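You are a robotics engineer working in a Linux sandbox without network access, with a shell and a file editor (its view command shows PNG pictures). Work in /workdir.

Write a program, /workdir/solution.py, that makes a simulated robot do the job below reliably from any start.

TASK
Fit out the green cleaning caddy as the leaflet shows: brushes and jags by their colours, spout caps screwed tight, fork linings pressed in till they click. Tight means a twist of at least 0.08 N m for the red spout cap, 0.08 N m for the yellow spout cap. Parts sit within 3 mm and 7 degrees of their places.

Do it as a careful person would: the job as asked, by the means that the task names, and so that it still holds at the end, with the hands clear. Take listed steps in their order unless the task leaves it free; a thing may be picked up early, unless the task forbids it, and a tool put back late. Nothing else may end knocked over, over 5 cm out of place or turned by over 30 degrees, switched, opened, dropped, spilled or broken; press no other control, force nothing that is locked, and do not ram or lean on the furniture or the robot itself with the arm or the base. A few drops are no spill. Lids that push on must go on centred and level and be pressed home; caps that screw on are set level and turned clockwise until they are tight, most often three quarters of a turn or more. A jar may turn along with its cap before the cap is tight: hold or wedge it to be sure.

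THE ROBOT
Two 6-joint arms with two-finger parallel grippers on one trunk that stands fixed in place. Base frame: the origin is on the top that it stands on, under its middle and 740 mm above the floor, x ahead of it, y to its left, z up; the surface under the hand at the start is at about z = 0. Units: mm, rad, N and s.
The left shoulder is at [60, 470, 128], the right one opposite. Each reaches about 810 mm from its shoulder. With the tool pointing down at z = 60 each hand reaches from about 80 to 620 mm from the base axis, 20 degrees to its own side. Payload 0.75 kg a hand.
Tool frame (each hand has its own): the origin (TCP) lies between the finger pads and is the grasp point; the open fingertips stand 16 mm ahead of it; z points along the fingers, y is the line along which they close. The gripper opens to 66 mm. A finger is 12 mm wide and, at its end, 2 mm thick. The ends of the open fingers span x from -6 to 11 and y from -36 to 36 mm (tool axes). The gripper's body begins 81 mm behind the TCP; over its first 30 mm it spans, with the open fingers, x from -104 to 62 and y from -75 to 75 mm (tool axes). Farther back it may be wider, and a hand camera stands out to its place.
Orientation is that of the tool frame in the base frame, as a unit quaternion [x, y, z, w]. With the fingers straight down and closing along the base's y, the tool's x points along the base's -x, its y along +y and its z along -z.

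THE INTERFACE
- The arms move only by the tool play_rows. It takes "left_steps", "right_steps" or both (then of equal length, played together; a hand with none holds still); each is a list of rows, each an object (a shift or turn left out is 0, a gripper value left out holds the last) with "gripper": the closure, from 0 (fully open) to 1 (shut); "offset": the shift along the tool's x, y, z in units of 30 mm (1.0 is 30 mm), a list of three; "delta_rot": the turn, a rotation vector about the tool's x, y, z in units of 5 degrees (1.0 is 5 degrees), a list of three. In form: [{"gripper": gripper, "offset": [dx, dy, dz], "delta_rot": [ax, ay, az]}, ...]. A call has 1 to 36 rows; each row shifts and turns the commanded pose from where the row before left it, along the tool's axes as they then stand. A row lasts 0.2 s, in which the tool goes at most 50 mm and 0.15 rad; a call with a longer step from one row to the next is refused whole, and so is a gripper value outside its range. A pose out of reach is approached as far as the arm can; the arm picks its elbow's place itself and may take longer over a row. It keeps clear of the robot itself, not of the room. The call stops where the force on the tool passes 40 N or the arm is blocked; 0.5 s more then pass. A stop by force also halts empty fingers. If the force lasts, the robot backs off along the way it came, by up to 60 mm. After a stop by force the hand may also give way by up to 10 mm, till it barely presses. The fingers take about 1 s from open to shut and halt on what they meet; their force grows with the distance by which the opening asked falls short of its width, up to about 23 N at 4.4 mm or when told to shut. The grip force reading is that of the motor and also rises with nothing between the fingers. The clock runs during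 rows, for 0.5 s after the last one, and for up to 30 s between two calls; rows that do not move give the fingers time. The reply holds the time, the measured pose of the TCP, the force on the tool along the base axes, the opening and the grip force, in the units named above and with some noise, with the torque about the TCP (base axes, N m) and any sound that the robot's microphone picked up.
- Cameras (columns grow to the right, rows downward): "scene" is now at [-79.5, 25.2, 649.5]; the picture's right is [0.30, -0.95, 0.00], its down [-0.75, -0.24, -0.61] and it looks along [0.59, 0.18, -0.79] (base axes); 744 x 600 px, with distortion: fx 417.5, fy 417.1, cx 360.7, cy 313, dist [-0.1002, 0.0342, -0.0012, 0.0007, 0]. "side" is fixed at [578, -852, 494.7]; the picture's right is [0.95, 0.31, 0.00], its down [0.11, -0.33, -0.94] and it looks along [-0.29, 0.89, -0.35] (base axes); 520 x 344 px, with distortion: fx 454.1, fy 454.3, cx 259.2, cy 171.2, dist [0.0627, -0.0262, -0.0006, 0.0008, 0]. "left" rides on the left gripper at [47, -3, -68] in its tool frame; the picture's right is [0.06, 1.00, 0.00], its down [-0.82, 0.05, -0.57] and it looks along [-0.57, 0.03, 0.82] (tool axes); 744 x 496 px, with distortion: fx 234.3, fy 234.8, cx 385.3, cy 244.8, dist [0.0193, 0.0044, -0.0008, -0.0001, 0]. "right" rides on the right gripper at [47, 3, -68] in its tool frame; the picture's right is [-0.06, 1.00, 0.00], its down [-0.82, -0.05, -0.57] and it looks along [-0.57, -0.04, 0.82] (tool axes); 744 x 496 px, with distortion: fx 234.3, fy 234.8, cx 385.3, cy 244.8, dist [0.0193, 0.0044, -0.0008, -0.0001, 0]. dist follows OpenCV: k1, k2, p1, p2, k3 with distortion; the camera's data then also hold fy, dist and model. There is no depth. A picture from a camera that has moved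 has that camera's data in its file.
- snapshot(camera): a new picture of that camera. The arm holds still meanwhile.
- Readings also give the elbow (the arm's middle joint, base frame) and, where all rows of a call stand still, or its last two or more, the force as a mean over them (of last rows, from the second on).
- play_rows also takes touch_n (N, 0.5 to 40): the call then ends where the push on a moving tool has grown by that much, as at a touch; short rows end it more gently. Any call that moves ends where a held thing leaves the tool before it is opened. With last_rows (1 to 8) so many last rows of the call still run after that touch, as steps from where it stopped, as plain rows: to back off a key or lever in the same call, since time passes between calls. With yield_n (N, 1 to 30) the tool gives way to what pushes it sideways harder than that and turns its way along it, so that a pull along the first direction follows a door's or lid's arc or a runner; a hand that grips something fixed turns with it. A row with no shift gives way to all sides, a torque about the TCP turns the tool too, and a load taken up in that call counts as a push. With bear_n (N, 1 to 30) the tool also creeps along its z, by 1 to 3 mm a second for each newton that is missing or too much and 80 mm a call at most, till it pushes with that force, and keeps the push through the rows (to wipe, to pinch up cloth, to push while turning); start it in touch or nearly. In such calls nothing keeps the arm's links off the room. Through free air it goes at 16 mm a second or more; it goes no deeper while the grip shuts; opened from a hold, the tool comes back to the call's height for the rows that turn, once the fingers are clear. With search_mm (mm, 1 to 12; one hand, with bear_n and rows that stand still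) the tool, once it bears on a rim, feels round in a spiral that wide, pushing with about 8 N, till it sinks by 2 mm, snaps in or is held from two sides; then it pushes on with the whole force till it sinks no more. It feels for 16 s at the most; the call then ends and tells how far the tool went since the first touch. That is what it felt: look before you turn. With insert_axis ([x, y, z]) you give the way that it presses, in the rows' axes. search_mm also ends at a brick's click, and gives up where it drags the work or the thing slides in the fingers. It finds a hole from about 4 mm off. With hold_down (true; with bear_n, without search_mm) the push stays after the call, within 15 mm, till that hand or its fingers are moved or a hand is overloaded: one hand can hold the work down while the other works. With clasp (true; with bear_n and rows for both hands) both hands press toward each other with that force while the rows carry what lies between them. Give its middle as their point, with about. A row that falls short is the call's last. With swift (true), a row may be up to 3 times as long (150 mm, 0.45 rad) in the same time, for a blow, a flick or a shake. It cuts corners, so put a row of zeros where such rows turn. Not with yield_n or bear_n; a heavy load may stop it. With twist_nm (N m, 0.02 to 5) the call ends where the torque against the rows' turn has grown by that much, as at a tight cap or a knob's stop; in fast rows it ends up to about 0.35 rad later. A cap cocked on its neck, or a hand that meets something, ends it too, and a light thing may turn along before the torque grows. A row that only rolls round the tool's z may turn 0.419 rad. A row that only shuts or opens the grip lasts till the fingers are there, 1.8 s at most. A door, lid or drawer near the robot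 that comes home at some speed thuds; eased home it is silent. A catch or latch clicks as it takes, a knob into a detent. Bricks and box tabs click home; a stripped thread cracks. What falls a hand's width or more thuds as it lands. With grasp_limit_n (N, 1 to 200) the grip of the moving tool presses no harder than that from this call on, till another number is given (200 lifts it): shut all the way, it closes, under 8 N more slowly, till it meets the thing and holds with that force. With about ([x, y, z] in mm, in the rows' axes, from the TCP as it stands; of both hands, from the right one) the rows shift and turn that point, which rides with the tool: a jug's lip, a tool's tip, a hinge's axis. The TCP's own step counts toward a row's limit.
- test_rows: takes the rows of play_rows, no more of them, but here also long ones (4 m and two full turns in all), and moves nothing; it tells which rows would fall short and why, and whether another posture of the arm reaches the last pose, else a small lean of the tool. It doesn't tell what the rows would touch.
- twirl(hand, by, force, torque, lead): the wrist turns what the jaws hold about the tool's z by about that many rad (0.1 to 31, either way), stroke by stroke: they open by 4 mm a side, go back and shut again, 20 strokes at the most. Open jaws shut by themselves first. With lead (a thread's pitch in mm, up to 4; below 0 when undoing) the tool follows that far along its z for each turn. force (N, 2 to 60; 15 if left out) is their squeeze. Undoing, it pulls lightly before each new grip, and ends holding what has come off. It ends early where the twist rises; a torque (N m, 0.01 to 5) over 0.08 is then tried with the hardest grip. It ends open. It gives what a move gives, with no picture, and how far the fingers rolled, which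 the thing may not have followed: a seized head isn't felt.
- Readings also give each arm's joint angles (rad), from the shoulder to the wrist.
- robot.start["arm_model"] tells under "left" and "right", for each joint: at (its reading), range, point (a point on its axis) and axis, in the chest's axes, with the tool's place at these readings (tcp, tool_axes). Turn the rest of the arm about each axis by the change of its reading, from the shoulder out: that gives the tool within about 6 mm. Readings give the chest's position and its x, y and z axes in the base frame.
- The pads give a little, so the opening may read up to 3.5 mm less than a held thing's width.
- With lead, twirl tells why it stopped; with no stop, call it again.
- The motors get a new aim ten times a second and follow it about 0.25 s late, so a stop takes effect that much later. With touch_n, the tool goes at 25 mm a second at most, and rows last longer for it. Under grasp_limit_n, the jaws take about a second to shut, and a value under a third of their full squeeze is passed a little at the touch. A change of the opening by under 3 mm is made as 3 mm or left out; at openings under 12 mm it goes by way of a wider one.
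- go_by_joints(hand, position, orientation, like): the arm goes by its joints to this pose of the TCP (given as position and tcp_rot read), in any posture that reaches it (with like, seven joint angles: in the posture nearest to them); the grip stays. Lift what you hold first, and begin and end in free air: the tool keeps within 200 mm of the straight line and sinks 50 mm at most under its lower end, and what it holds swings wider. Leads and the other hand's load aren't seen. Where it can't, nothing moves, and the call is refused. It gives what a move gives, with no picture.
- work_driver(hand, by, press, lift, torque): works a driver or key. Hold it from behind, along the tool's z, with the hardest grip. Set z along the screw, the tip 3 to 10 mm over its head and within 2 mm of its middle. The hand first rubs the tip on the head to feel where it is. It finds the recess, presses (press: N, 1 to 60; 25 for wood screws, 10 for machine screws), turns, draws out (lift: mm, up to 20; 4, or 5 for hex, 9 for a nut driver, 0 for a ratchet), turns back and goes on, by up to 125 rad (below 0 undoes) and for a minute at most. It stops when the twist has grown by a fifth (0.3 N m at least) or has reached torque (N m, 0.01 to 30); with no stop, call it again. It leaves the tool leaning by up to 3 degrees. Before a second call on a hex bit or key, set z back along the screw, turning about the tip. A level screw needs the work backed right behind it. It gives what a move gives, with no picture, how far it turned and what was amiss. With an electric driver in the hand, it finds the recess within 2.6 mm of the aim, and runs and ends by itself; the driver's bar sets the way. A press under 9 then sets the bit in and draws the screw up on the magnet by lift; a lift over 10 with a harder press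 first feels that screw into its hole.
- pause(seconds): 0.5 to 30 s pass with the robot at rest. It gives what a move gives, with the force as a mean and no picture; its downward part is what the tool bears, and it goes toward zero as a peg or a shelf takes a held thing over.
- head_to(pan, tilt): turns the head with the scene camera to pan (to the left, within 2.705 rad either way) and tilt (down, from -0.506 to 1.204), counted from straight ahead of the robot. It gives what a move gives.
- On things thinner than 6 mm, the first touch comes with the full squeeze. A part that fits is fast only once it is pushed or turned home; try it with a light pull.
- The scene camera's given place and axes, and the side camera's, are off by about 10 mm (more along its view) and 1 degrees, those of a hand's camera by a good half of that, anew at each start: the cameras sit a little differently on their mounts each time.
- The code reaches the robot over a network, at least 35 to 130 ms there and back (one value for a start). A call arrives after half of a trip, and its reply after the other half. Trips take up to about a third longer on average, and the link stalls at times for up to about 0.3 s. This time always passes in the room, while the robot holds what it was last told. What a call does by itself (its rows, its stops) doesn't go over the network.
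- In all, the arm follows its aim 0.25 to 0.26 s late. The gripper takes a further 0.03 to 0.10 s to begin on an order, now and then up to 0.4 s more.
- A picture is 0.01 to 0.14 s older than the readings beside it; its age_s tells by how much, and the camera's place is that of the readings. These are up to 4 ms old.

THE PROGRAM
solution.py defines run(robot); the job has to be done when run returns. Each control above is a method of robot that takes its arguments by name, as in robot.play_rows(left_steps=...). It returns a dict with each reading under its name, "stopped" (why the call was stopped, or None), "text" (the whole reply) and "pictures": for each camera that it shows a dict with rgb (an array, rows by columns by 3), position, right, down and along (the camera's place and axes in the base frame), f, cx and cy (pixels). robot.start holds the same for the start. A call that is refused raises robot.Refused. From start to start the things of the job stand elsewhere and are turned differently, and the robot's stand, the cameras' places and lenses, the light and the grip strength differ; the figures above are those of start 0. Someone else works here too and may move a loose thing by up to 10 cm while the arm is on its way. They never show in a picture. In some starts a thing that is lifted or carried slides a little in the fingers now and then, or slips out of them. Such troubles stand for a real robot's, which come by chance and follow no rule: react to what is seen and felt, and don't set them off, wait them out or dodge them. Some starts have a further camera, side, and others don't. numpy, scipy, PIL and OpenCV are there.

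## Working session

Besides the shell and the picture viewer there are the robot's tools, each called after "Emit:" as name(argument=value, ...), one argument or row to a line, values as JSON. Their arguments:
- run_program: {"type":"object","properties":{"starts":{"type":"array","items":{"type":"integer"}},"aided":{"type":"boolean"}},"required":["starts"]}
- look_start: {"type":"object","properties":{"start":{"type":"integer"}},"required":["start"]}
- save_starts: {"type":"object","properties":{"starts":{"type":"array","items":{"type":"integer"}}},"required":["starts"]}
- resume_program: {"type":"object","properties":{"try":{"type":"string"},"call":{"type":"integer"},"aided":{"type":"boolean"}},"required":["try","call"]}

Start 0 reads:
t: 0.0
left_position: [367.0, 403.1, 290.6]
left_tcp_rot: [0.0, 1.0, 0.003, -0.006]
left_contact_force: [0.2, 0.4, 0.1]
left_ft_torque: [-0.02, -0.04, 0.0]
left_grip_width: 66.0
left_grasp_force: 0.1
left_joint angles: [0.216, -0.122, 0.0, 1.501, -0.002, 1.777, 0.216]
left_elbow: [82.0, 465.0, 432.9]
right_position: [396.8, -469.3, 285.8]
right_tcp_rot: [0.0, 1.0, -0.001, -0.007]
right_contact_force: [-1.4, -0.5, 1.1]
right_ft_torque: [0.0, 0.02, 0.01]
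right_grip_width: 66.0
right_grasp_force: 0.1
right_joint angles: [0.003, -0.049, 0.0, 1.436, -0.002, 1.77, 0.003]
right_elbow: [105.1, -470.1, 431.0]
chest position: [0.1, 0.2, 128.1]
chest axes: [[1.0, 0.0, 0.0], [0.0, 1.0, 0.0], [0.0, 0.0, 1.0]]
head pan, tilt: [0.304, 0.909]
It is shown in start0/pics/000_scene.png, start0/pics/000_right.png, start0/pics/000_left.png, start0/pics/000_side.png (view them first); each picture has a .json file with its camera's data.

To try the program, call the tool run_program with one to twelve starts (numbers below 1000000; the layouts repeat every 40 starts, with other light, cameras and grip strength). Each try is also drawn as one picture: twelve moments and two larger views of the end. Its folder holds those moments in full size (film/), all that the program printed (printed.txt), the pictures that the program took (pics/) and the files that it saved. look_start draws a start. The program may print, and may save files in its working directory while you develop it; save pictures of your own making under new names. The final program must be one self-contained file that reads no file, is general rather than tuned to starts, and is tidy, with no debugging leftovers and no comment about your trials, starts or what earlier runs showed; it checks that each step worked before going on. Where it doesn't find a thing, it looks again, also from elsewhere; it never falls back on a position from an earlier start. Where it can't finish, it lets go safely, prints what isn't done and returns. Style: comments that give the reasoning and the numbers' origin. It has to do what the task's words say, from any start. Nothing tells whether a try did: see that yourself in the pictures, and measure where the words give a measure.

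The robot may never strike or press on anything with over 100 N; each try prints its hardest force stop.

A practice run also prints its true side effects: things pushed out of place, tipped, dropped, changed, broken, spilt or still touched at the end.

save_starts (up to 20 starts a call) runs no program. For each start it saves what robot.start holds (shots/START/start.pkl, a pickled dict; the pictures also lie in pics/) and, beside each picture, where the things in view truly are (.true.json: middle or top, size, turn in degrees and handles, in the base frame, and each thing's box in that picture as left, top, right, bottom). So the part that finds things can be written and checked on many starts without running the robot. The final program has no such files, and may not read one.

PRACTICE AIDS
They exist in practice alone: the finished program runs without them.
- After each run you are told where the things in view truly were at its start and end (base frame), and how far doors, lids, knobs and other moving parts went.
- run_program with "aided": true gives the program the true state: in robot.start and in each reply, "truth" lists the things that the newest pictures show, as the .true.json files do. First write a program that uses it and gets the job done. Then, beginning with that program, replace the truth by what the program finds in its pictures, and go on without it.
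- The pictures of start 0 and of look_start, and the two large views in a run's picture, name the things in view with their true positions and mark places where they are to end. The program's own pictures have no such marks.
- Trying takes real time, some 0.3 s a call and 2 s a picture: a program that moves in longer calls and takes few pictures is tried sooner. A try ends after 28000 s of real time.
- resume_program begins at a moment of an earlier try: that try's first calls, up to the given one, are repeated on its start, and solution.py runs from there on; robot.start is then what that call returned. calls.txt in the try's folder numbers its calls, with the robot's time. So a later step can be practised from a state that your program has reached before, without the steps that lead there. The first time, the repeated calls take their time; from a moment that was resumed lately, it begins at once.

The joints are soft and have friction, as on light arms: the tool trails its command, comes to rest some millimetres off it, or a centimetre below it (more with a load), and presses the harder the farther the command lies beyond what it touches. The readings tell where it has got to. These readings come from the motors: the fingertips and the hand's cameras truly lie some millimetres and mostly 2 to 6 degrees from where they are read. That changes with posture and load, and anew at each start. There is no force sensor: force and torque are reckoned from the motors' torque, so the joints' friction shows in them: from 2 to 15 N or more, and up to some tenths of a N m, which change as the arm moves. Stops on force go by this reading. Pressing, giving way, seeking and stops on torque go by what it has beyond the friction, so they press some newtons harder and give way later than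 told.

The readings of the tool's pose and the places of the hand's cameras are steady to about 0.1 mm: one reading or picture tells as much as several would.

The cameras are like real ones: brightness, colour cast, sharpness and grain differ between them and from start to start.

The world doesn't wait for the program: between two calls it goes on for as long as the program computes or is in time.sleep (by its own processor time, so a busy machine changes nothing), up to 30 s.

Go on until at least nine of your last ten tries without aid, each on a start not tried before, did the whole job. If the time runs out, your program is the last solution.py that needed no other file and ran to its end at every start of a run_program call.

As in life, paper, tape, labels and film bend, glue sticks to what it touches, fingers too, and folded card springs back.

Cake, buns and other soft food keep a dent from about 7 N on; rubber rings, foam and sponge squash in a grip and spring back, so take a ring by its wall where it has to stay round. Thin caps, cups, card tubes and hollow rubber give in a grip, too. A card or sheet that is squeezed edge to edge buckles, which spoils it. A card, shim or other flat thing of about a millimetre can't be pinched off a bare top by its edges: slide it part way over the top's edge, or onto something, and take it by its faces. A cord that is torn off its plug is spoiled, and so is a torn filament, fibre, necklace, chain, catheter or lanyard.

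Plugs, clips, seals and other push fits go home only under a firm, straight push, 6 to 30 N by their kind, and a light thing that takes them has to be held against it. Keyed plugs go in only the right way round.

```bash
cd /workdir; ls -laR . | head -60; for f in start0/pics/*.json; do echo $f; cat $f; echo; done; nproc; free -g; python3 -c "import cv2, numpy, scipy; print(cv2.__version__, numpy.__version__, scipy.__version__)"; pip list 2>/dev/null
```

```text
.:
total 16
drwxr-xr-x  4 agent agent 4096 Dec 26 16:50 .
drwxr-xr-x 22 root  root  4096 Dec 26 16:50 ..
drwxr-xr-x  2 agent agent 4096 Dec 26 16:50 pics
drwxr-xr-x  3 agent agent 4096 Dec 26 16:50 start0

./pics:
total 8
drwxr-xr-x 2 agent agent 4096 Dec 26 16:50 .
drwxr-xr-x 4 agent agent 4096 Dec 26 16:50 ..

./start0:
total 12
drwxr-xr-x 3 agent agent 4096 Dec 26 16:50 .
drwxr-xr-x 4 agent agent 4096 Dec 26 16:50 ..
drwxr-xr-x 2 agent agent 4096 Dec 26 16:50 pics

./start0/pics:
total 2032
drwxr-xr-x 2 agent agent   4096 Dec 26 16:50 .
drwxr-xr-x 3 agent agent   4096 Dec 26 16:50 ..
-rw-r--r-- 1 agent agent    274 Jan  1  1970 000_left.json
-rw-r--r-- 1 agent agent 517545 Jan  1  1970 000_left.png
-rw-r--r-- 1 agent agent    276 Jan  1  1970 000_right.json
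-rw-r--r-- 1 agent agent 537662 Jan  1  1970 000_right.png
-rw-r--r-- 1 agent agent    273 Jan  1  1970 000_scene.json
-rw-r--r-- 1 agent agent 709533 Jan  1  1970 000_scene.png
-rw-r--r-- 1 agent agent    273 Jan  1  1970 000_side.json
-rw-r--r-- 1 agent agent 282481 Jan  1  1970 000_side.png
start0/pics/000_left.json
{"position": [320.7, 399.0, 359.5], "right": [-0.0617, 0.9981, 0.0058], "down": [0.8239, 0.0476, 0.5647], "along": [0.5634, 0.0396, -0.8252], "f": 234.3, "cx": 385.3, "cy": 244.8, "fy": 234.8, "dist": [0.0193, 0.0044, -0.0008, -0.0001, 0], "model": "radial", "age_s": 0.017}
start0/pics/000_right.json
{"position": [350.2, -467.3, 354.5], "right": [0.0591, 0.9983, -0.0033], "down": [0.8248, -0.0469, 0.5635], "along": [0.5623, -0.036, -0.8262], "f": 234.3, "cx": 385.3, "cy": 244.8, "fy": 234.8, "dist": [0.0193, 0.0044, -0.0008, -0.0001, 0], "model": "radial", "age_s": 0.025}
start0/pics/000_scene.json
{"position": [-79.5, 25.2, 649.5], "right": [0.2987, -0.9543, 0.0], "down": [-0.7526, -0.2355, -0.6149], "along": [0.5868, 0.1837, -0.7886], "f": 417.5, "cx": 360.7, "cy": 313.0, "fy": 417.1, "dist": [-0.1002, 0.0342, -0.0012, 0.0007, 0], "model": "radial", "age_s": 0.029}
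start0/pics/000_side.json
{"position": [578.0, -852.0, 494.7], "right": [0.9515, 0.3077, 0.0], "down": [0.1065, -0.3293, -0.9382], "along": [-0.2886, 0.8927, -0.346], "f": 454.1, "cx": 259.2, "cy": 171.2, "fy": 454.3, "dist": [0.0627, -0.0262, -0.0006, 0.0008, 0], "model": "radial", "age_s": 0.021}
2
               total        used        free      shared  buff/cache   available
Mem:               3           0           3           0           0           3
Swap:              0           0           0
4.12.0 2.3.5 1.16.1
```

View /workdir/start0/pics/000_scene.png

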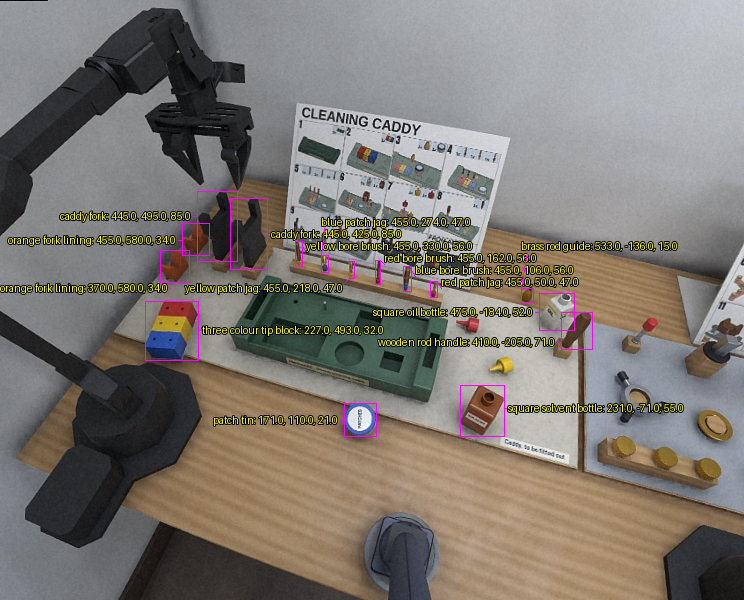

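View /workdir/start0/pics/000_right.png

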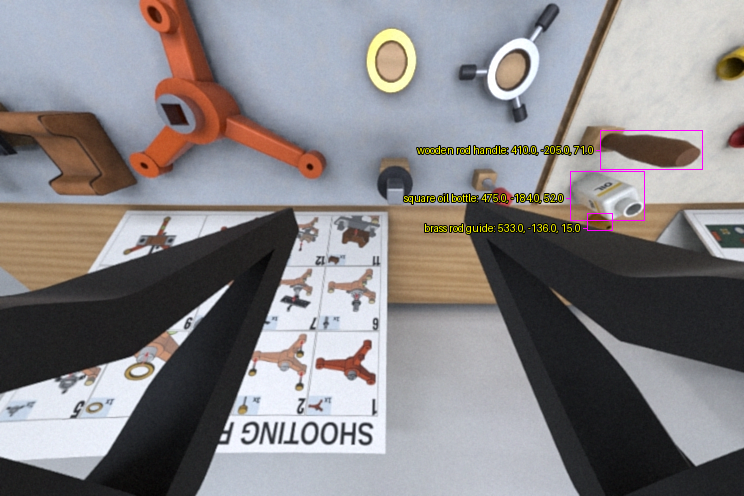

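View /workdir/start0/pics/000_left.png

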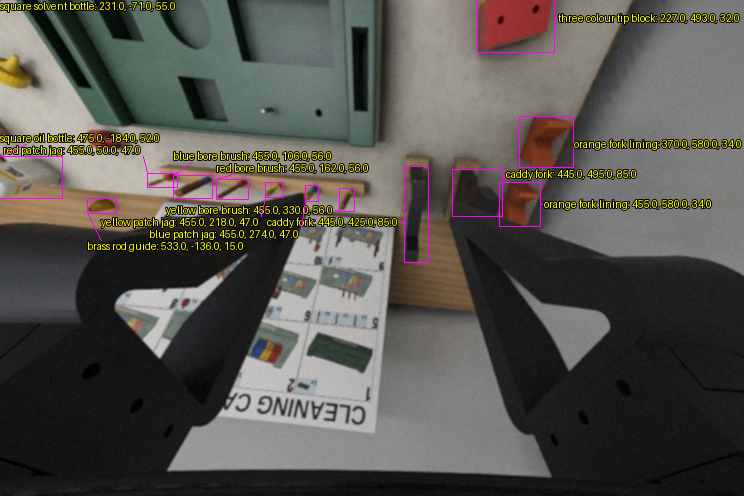

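View /workdir/start0/pics/000_side.png

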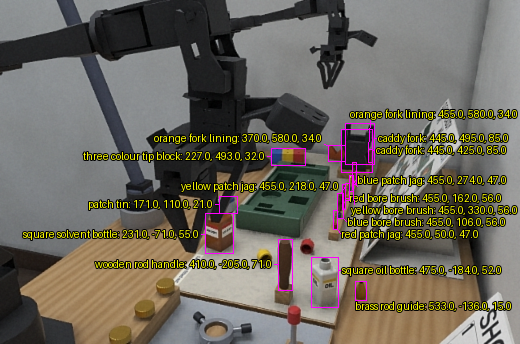

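Emit:
save_starts(
  starts=[0,1,2,3,4,5,6,7,8,9,10,11,12,13,14,15,16,17,18,19],
)

```text
shots/0: start.pkl, pics/000_scene.true.json, pics/000_right.true.json, pics/000_left.true.json, pics/000_side.true.json
shots/1: start.pkl, pics/000_scene.true.json, pics/000_right.true.json, pics/000_left.true.json, pics/000_side.true.json
shots/2: start.pkl, pics/000_scene.true.json, pics/000_right.true.json, pics/000_left.true.json, pics/000_side.true.json
shots/3: start.pkl, pics/000_scene.true.json, pics/000_right.true.json, pics/000_left.true.json, pics/000_side.true.json
shots/4: start.pkl, pics/000_scene.true.json, pics/000_right.true.json, pics/000_left.true.json, pics/000_side.true.json
shots/5: start.pkl, pics/000_scene.true.json, pics/000_right.true.json, pics/000_left.true.json, pics/000_side.true.json
shots/6: start.pkl, pics/000_scene.true.json, pics/000_right.true.json, pics/000_left.true.json, pics/000_side.true.json
shots/7: start.pkl, pics/000_scene.true.json, pics/000_right.true.json, pics/000_left.true.json, pics/000_side.true.json
shots/8: start.pkl, pics/000_scene.true.json, pics/000_right.true.json, pics/000_left.true.json, pics/000_side.true.json
shots/9: start.pkl, pics/000_scene.true.json, pics/000_right.true.json, pics/000_left.true.json, pics/000_side.true.json
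shots/10: start.pkl, pics/000_scene.true.json, pics/000_right.true.json, pics/000_left.true.json, pics/000_side.true.json
shots/11: start.pkl, pics/000_scene.true.json, pics/000_right.true.json, pics/000_left.true.json, pics/000_side.true.json
shots/12: start.pkl, pics/000_scene.true.json, pics/000_right.true.json, pics/000_left.true.json, pics/000_side.true.json
shots/13: start.pkl, pics/000_scene.true.json, pics/000_right.true.json, pics/000_left.true.json, pics/000_side.true.json
shots/14: start.pkl, pics/000_scene.true.json, pics/000_right.true.json, pics/000_left.true.json, pics/000_side.true.json
shots/15: start.pkl, pics/000_scene.true.json, pics/000_right.true.json, pics/000_left.true.json, pics/000_side.true.json
shots/16: start.pkl, pics/000_scene.true.json, pics/000_right.true.json, pics/000_left.true.json, pics/000_side.true.json
shots/17: start.pkl, pics/000_scene.true.json, pics/000_right.true.json, pics/000_left.true.json, pics/000_side.true.json
shots/18: start.pkl, pics/000_scene.true.json, pics/000_right.true.json, pics/000_left.true.json, pics/000_side.true.json
shots/19: start.pkl, pics/000_scene.true.json, pics/000_right.true.json, pics/000_left.true.json, pics/000_side.true.json
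```

Emit:
look_start(
  start=1,
)

```text
t: 0.0
left_position: [281.3, 309.9, 323.2]
left_tcp_rot: [0.0, 1.0, 0.003, -0.003]
left_contact_force: [0.4, 1.0, 0.2]
left_ft_torque: [0.03, 0.01, 0.0]
left_grip_width: 65.9
left_grasp_force: 0.0
left_joint angles: [0.627, -0.232, 0.0, 1.501, 0.0, 1.881, 0.625]
left_elbow: [51.1, 477.1, 434.1]
right_position: [289.0, -0.4, 227.4]
right_tcp_rot: [-0.002, 1.0, -0.011, -0.005]
right_contact_force: [-0.4, 0.5, 0.3]
right_ft_torque: [-0.09, 0.05, 0.02]
right_grip_width: 65.9
right_grasp_force: 0.1
right_joint angles: [1.117, 0.857, 0.0, 0.201, 0.002, 2.108, 1.114]
right_elbow: [176.9, -231.0, 280.1]
chest position: [0.0, 0.0, 127.9]
chest axes: [[1.0, 0.0004, 0.0], [-0.0004, 1.0, 0.0], [0.0, 0.0, 1.0]]
head pan, tilt: [0.374, 0.867]
pictures: runs/002_start1/pics/000_scene.png, runs/002_start1/pics/000_right.png, runs/002_start1/pics/000_left.png, runs/002_start1/pics/000_side.png
```

```bash
cd /workdir; ls shots/0 shots/0/pics; cat shots/0/pics/000_scene.true.json; echo; python3 -c "
import pickle
d=pickle.load(open('shots/0/start.pkl','rb'))
for k,v in d.items():
    if k=='pictures':
        for c,p in v.items(): print(c,{a:(b if a!='rgb' else b.shape) for a,b in p.items()})
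    else: print(k,':',v)
"
```

```text
shots/0:
pics
start.pkl

shots/0/pics:
000_left.json
000_left.png
000_left.true.json
000_right.json
000_right.png
000_right.true.json
000_scene.json
000_scene.png
000_scene.true.json
000_side.json
000_side.png
000_side.true.json
{"time_s": 0.0, "things": [{"name": "caddy fork", "centre": [445.0, 425.0, 85.0], "size": [16.0, 84.0, 140.0], "yaw": -90.0, "tilt": 0, "foot_top_z": [15.0, 155.0], "box": [230, 198, 267, 269]}, {"name": "caddy fork", "centre": [445.0, 495.0, 85.0], "size": [16.0, 84.0, 140.0], "yaw": -90.0, "tilt": 0, "foot_top_z": [15.0, 155.0], "box": [197, 191, 237, 261]}, {"name": "three colour tip block", "centre": [227.0, 493.0, 32.0], "size": [105.0, 56.0, 40.0], "yaw": -166.0, "tilt": 0, "foot_top_z": [12.0, 52.0], "box": [145, 301, 198, 360]}, {"name": "red bore brush", "centre": [455.0, 162.0, 56.0], "size": [10.0, 10.0, 75.0], "yaw": -90.0, "tilt": 0, "foot_top_z": [18.0, 93.0], "box": [375, 260, 380, 284]}, {"name": "yellow bore brush", "centre": [455.0, 330.0, 56.0], "size": [10.0, 10.0, 75.0], "yaw": -90.0, "tilt": 0, "foot_top_z": [18.0, 93.0], "box": [295, 241, 302, 266]}, {"name": "blue bore brush", "centre": [455.0, 106.0, 56.0], "size": [10.0, 10.0, 75.0], "yaw": -90.0, "tilt": 0, "foot_top_z": [18.0, 93.0], "box": [403, 266, 411, 291]}, {"name": "red patch jag", "centre": [455.0, 50.0, 47.0], "size": [10.0, 10.0, 57.0], "yaw": -90.0, "tilt": 0, "foot_top_z": [18.0, 75.0], "box": [430, 281, 437, 297]}, {"name": "yellow patch jag", "centre": [455.0, 218.0, 47.0], "size": [10.0, 10.0, 57.0], "yaw": -90.0, "tilt": 0, "foot_top_z": [18.0, 75.0], "box": [349, 261, 354, 278]}, {"name": "blue patch jag", "centre": [455.0, 274.0, 47.0], "size": [10.0, 10.0, 57.0], "yaw": -90.0, "tilt": 0, "foot_top_z": [18.0, 75.0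], "box": [321, 255, 328, 272]}, {"name": "square solvent bottle", "centre": [231.0, -71.0, 55.0], "size": [44.0, 44.0, 86.0], "yaw": -107.0, "tilt": 0, "foot_top_z": [12.0, 98.0], "box": [460, 385, 504, 436]}, {"name": "square oil bottle", "centre": [475.0, -184.0, 52.0], "size": [34.0, 34.0, 80.0], "yaw": -140.0, "tilt": 0, "foot_top_z": [12.0, 92.0], "box": [539, 293, 574, 330]}, {"name": "patch tin", "centre": [171.0, 110.0, 21.0], "size": [50.0, 50.0, 30.0], "yaw": 17.0, "tilt": 16, "foot_top_z": [-2.0, 44.0], "box": [344, 403, 376, 436]}, {"name": "wooden rod handle", "centre": [410.0, -205.0, 71.0], "size": [24.0, 24.0, 110.0], "yaw": -90.0, "tilt": 0, "foot_top_z": [16.0, 126.0], "box": [561, 312, 592, 349]}, {"name": "brass rod guide", "centre": [533.0, -136.0, 15.0], "size": [20.0, 20.0, 30.0], "yaw": -124.0, "tilt": 0, "foot_top_z": [0.0, 30.0], "box": [521, 288, 533, 302]}, {"name": "orange fork lining", "centre": [455.0, 580.0, 34.0], "size": [25.0, 50.0, 43.0], "yaw": -90.0, "tilt": 0, "foot_top_z": [12.0, 55.0], "box": [182, 223, 209, 255]}, {"name": "orange fork lining", "centre": [370.0, 580.0, 34.0], "size": [25.0, 50.0, 43.0], "yaw": -90.0, "tilt": 0, "foot_top_z": [12.0, 55.0], "box": [160, 250, 189, 282]}]}
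stopped : None
text : t: 0.0
left_position: [367.0, 403.1, 290.6]
left_tcp_rot: [0.0, 1.0, 0.003, -0.006]
left_contact_force: [0.2, 0.4, 0.1]
left_ft_torque: [-0.02, -0.04, 0.0]
left_grip_width: 66.0
left_grasp_force: 0.1
left_joint angles: [0.216, -0.122, 0.0, 1.501, -0.002, 1.777, 0.216]
left_elbow: [82.0, 465.0, 432.9]
right_position: [396.8, -469.3, 285.8]
right_tcp_rot: [0.0, 1.0, -0.001, -0.007]
right_contact_force: [-1.4, -0.5, 1.1]
right_ft_torque: [0.0, 0.02, 0.01]
right_grip_width: 66.0
right_grasp_force: 0.1
right_joint angles: [0.003, -0.049, 0.0, 1.436, -0.002, 1.77, 0.003]
right_elbow: [105.1, -470.1, 431.0]
chest position: [0.1, 0.2, 128.1]
chest axes: [[1.0, 0.0, 0.0], [0.0, 1.0, 0.0], [0.0, 0.0, 1.0]]
head pan, tilt: [0.304, 0.909]
t : 0.0
left_position : [367.0, 403.1, 290.6]
left_tcp_rot : [0.0, 1.0, 0.003, -0.006]
left_contact_force : [0.2, 0.4, 0.1]
left_ft_torque : [-0.02, -0.04, 0.0]
left_grip_width : 66.0
left_grasp_force : 0.1
left_joint angles : [0.216, -0.122, 0.0, 1.501, -0.002, 1.777, 0.216]
left_elbow : [82.0, 465.0, 432.9]
right_position : [396.8, -469.3, 285.8]
right_tcp_rot : [0.0, 1.0, -0.001, -0.007]
right_contact_force : [-1.4, -0.5, 1.1]
right_ft_torque : [0.0, 0.02, 0.01]
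right_grip_width : 66.0
right_grasp_force : 0.1
right_joint angles : [0.003, -0.049, 0.0, 1.436, -0.002, 1.77, 0.003]
right_elbow : [105.1, -470.1, 431.0]
chest position : [0.1, 0.2, 128.1]
chest axes : [[1.0, 0.0, 0.0], [0.0, 1.0, 0.0], [0.0, 0.0, 1.0]]
head pan, tilt : [0.304, 0.909]
scene {'position': array([-79.5,  25.2, 649.5]), 'right': array([ 0.2987, -0.9543,  0.    ]), 'down': array([-0.7526, -0.2355, -0.6149]), 'along': array([ 0.5868,  0.1837, -0.7886]), 'f': 417.5, 'cx': 360.7, 'cy': 313.0, 'fy': 417.1, 'dist': array([-0.1002,  0.0342, -0.0012,  0.0007,  0.    ]), 'model': 'radial', 'age_s': 0.029, 'rgb': (600, 744, 3)}
right {'position': array([ 350.2, -467.3,  354.5]), 'right': array([ 0.0591,  0.9983, -0.0033]), 'down': array([ 0.8248, -0.0469,  0.5635]), 'along': array([ 0.5623, -0.036 , -0.8262]), 'f': 234.3, 'cx': 385.3, 'cy': 244.8, 'fy': 234.8, 'dist': array([ 0.0193,  0.0044, -0.0008, -0.0001,  0.    ]), 'model': 'radial', 'age_s': 0.025, 'rgb': (496, 744, 3)}
left {'position': array([320.7, 399. , 359.5]), 'right': array([-0.0617,  0.9981,  0.0058]), 'down': array([0.8239, 0.0476, 0.5647]), 'along': array([ 0.5634,  0.0396, -0.8252]), 'f': 234.3, 'cx': 385.3, 'cy': 244.8, 'fy': 234.8, 'dist': array([ 0.0193,  0.0044, -0.0008, -0.0001,  0.    ]), 'model': 'radial', 'age_s': 0.017, 'rgb': (496, 744, 3)}
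side {'position': array([ 578. , -852. ,  494.7]), 'right': array([0.9515, 0.3077, 0.    ]), 'down': array([ 0.1065, -0.3293, -0.9382]), 'along': array([-0.2886,  0.8927, -0.346 ]), 'f': 454.1, 'cx': 259.2, 'cy': 171.2, 'fy': 454.3, 'dist': array([ 0.0627, -0.0262, -0.0006,  0.0008,  0.    ]), 'model': 'radial', 'age_s': 0.021, 'rgb': (344, 520, 3)}
arm_model : {'left': {'at': [0.21642, -0.122, 0.0, 1.50063, -0.00209, 1.77744, 0.21572], 'range': [[-3.05433, 3.05433], [-1.81514, 1.22173], [0.0, 0.0], [0.03491, 3.10669], [-3.05433, 3.05433], [-1.8326, 2.19911], [-3.05433, 3.05433]], 'point': [[60.0, 470.0, -48.0], [60.0, 470.0, 0.0], [60.0, 470.0, 0.0], [82.0, 465.2, 305.1], [273.8, 423.0, 343.3], [369.7, 401.9, 362.4], [368.2, 402.5, 257.6]], 'axis': [[0.0, 0.0, -1.0], [0.2148, 0.9767, 0.0], [0.0, 0.0, 0.0], [0.2148, 0.9767, 0.0], [-0.9587, 0.2108, -0.1911], [0.2144, 0.9768, 0.0021], [0.0136, -0.0051, 0.9999]], 'slides': [False, False, False, False, False, False, False], 'tcp': [367.0, 402.9, 162.7], 'tool_axes': [[-0.9999, -0.0005, 0.0128], [-0.0005, 1.0, 0.0052], [-0.0128, 0.0052, -0.9999]]}, 'right': {'at': [0.00332, -0.04904, 0.0, 1.43641, -0.00227, 1.76924, 0.00262], 'range': [[-3.05433, 3.05433], [-1.81514, 1.22173], [0.0, 0.0], [0.03491, 3.10669], [-3.05433, 3.05433], [-1.8326, 2.19911], [-3.05433, 3.05433]], 'point': [[60.0, -470.0, -48.0], [60.0, -470.0, 0.0], [60.0, -470.0, 0.0], [104.8, -469.9, 302.6], [301.4, -469.2, 339.0], [399.8, -468.9, 357.3], [398.2, -469.1, 252.5]], 'axis': [[0.0, 0.0, 1.0], [-0.0032, 1.0, 0.0], [0.0, 0.0, 0.0], [-0.0032, 1.0, 0.0], [0.9832, 0.0032, 0.1823], [-0.0028, 1.0, -0.0022], [-0.0151, -0.0023, -0.9999]], 'slides': [False, False, False, False, False, False, False], 'tcp': [396.8, -469.4, 157.6], 'tool_axes': [[-0.9999, 0.0006, 0.0143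], [0.0006, 1.0, -0.0023], [-0.0143, -0.0023, -0.9999]]}}
```

View /workdir/runs/002_start1/pics/000_scene.png

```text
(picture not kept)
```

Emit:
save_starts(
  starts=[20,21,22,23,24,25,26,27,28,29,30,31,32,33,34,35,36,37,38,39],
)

```text
shots/20: start.pkl, pics/000_scene.true.json, pics/000_right.true.json, pics/000_left.true.json, pics/000_side.true.json
shots/21: start.pkl, pics/000_scene.true.json, pics/000_right.true.json, pics/000_left.true.json, pics/000_side.true.json
shots/22: start.pkl, pics/000_scene.true.json, pics/000_right.true.json, pics/000_left.true.json, pics/000_side.true.json
shots/23: start.pkl, pics/000_scene.true.json, pics/000_right.true.json, pics/000_left.true.json, pics/000_side.true.json
shots/24: start.pkl, pics/000_scene.true.json, pics/000_right.true.json, pics/000_left.true.json, pics/000_side.true.json
shots/25: start.pkl, pics/000_scene.true.json, pics/000_right.true.json, pics/000_left.true.json, pics/000_side.true.json
shots/26: start.pkl, pics/000_scene.true.json, pics/000_right.true.json, pics/000_left.true.json, pics/000_side.true.json
shots/27: start.pkl, pics/000_scene.true.json, pics/000_right.true.json, pics/000_left.true.json, pics/000_side.true.json
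shots/28: start.pkl, pics/000_scene.true.json, pics/000_right.true.json, pics/000_left.true.json, pics/000_side.true.json
shots/29: start.pkl, pics/000_scene.true.json, pics/000_right.true.json, pics/000_left.true.json, pics/000_side.true.json
shots/30: start.pkl, pics/000_scene.true.json, pics/000_right.true.json, pics/000_left.true.json, pics/000_side.true.json
shots/31: start.pkl, pics/000_scene.true.json, pics/000_right.true.json, pics/000_left.true.json, pics/000_side.true.json
shots/32: start.pkl, pics/000_scene.true.json, pics/000_right.true.json, pics/000_left.true.json, pics/000_side.true.json
shots/33: start.pkl, pics/000_scene.true.json, pics/000_right.true.json, pics/000_left.true.json, pics/000_side.true.json
shots/34: start.pkl, pics/000_scene.true.json, pics/000_right.true.json, pics/000_left.true.json, pics/000_side.true.json
shots/35: start.pkl, pics/000_scene.true.json, pics/000_right.true.json, pics/000_left.true.json, pics/000_side.true.json
shots/36: start.pkl, pics/000_scene.true.json, pics/000_right.true.json, pics/000_left.true.json, pics/000_side.true.json
shots/37: start.pkl, pics/000_scene.true.json, pics/000_right.true.json, pics/000_left.true.json, pics/000_side.true.json
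shots/38: start.pkl, pics/000_scene.true.json, pics/000_right.true.json, pics/000_left.true.json, pics/000_side.true.json
shots/39: start.pkl, pics/000_scene.true.json, pics/000_right.true.json, pics/000_left.true.json, pics/000_side.true.json
```

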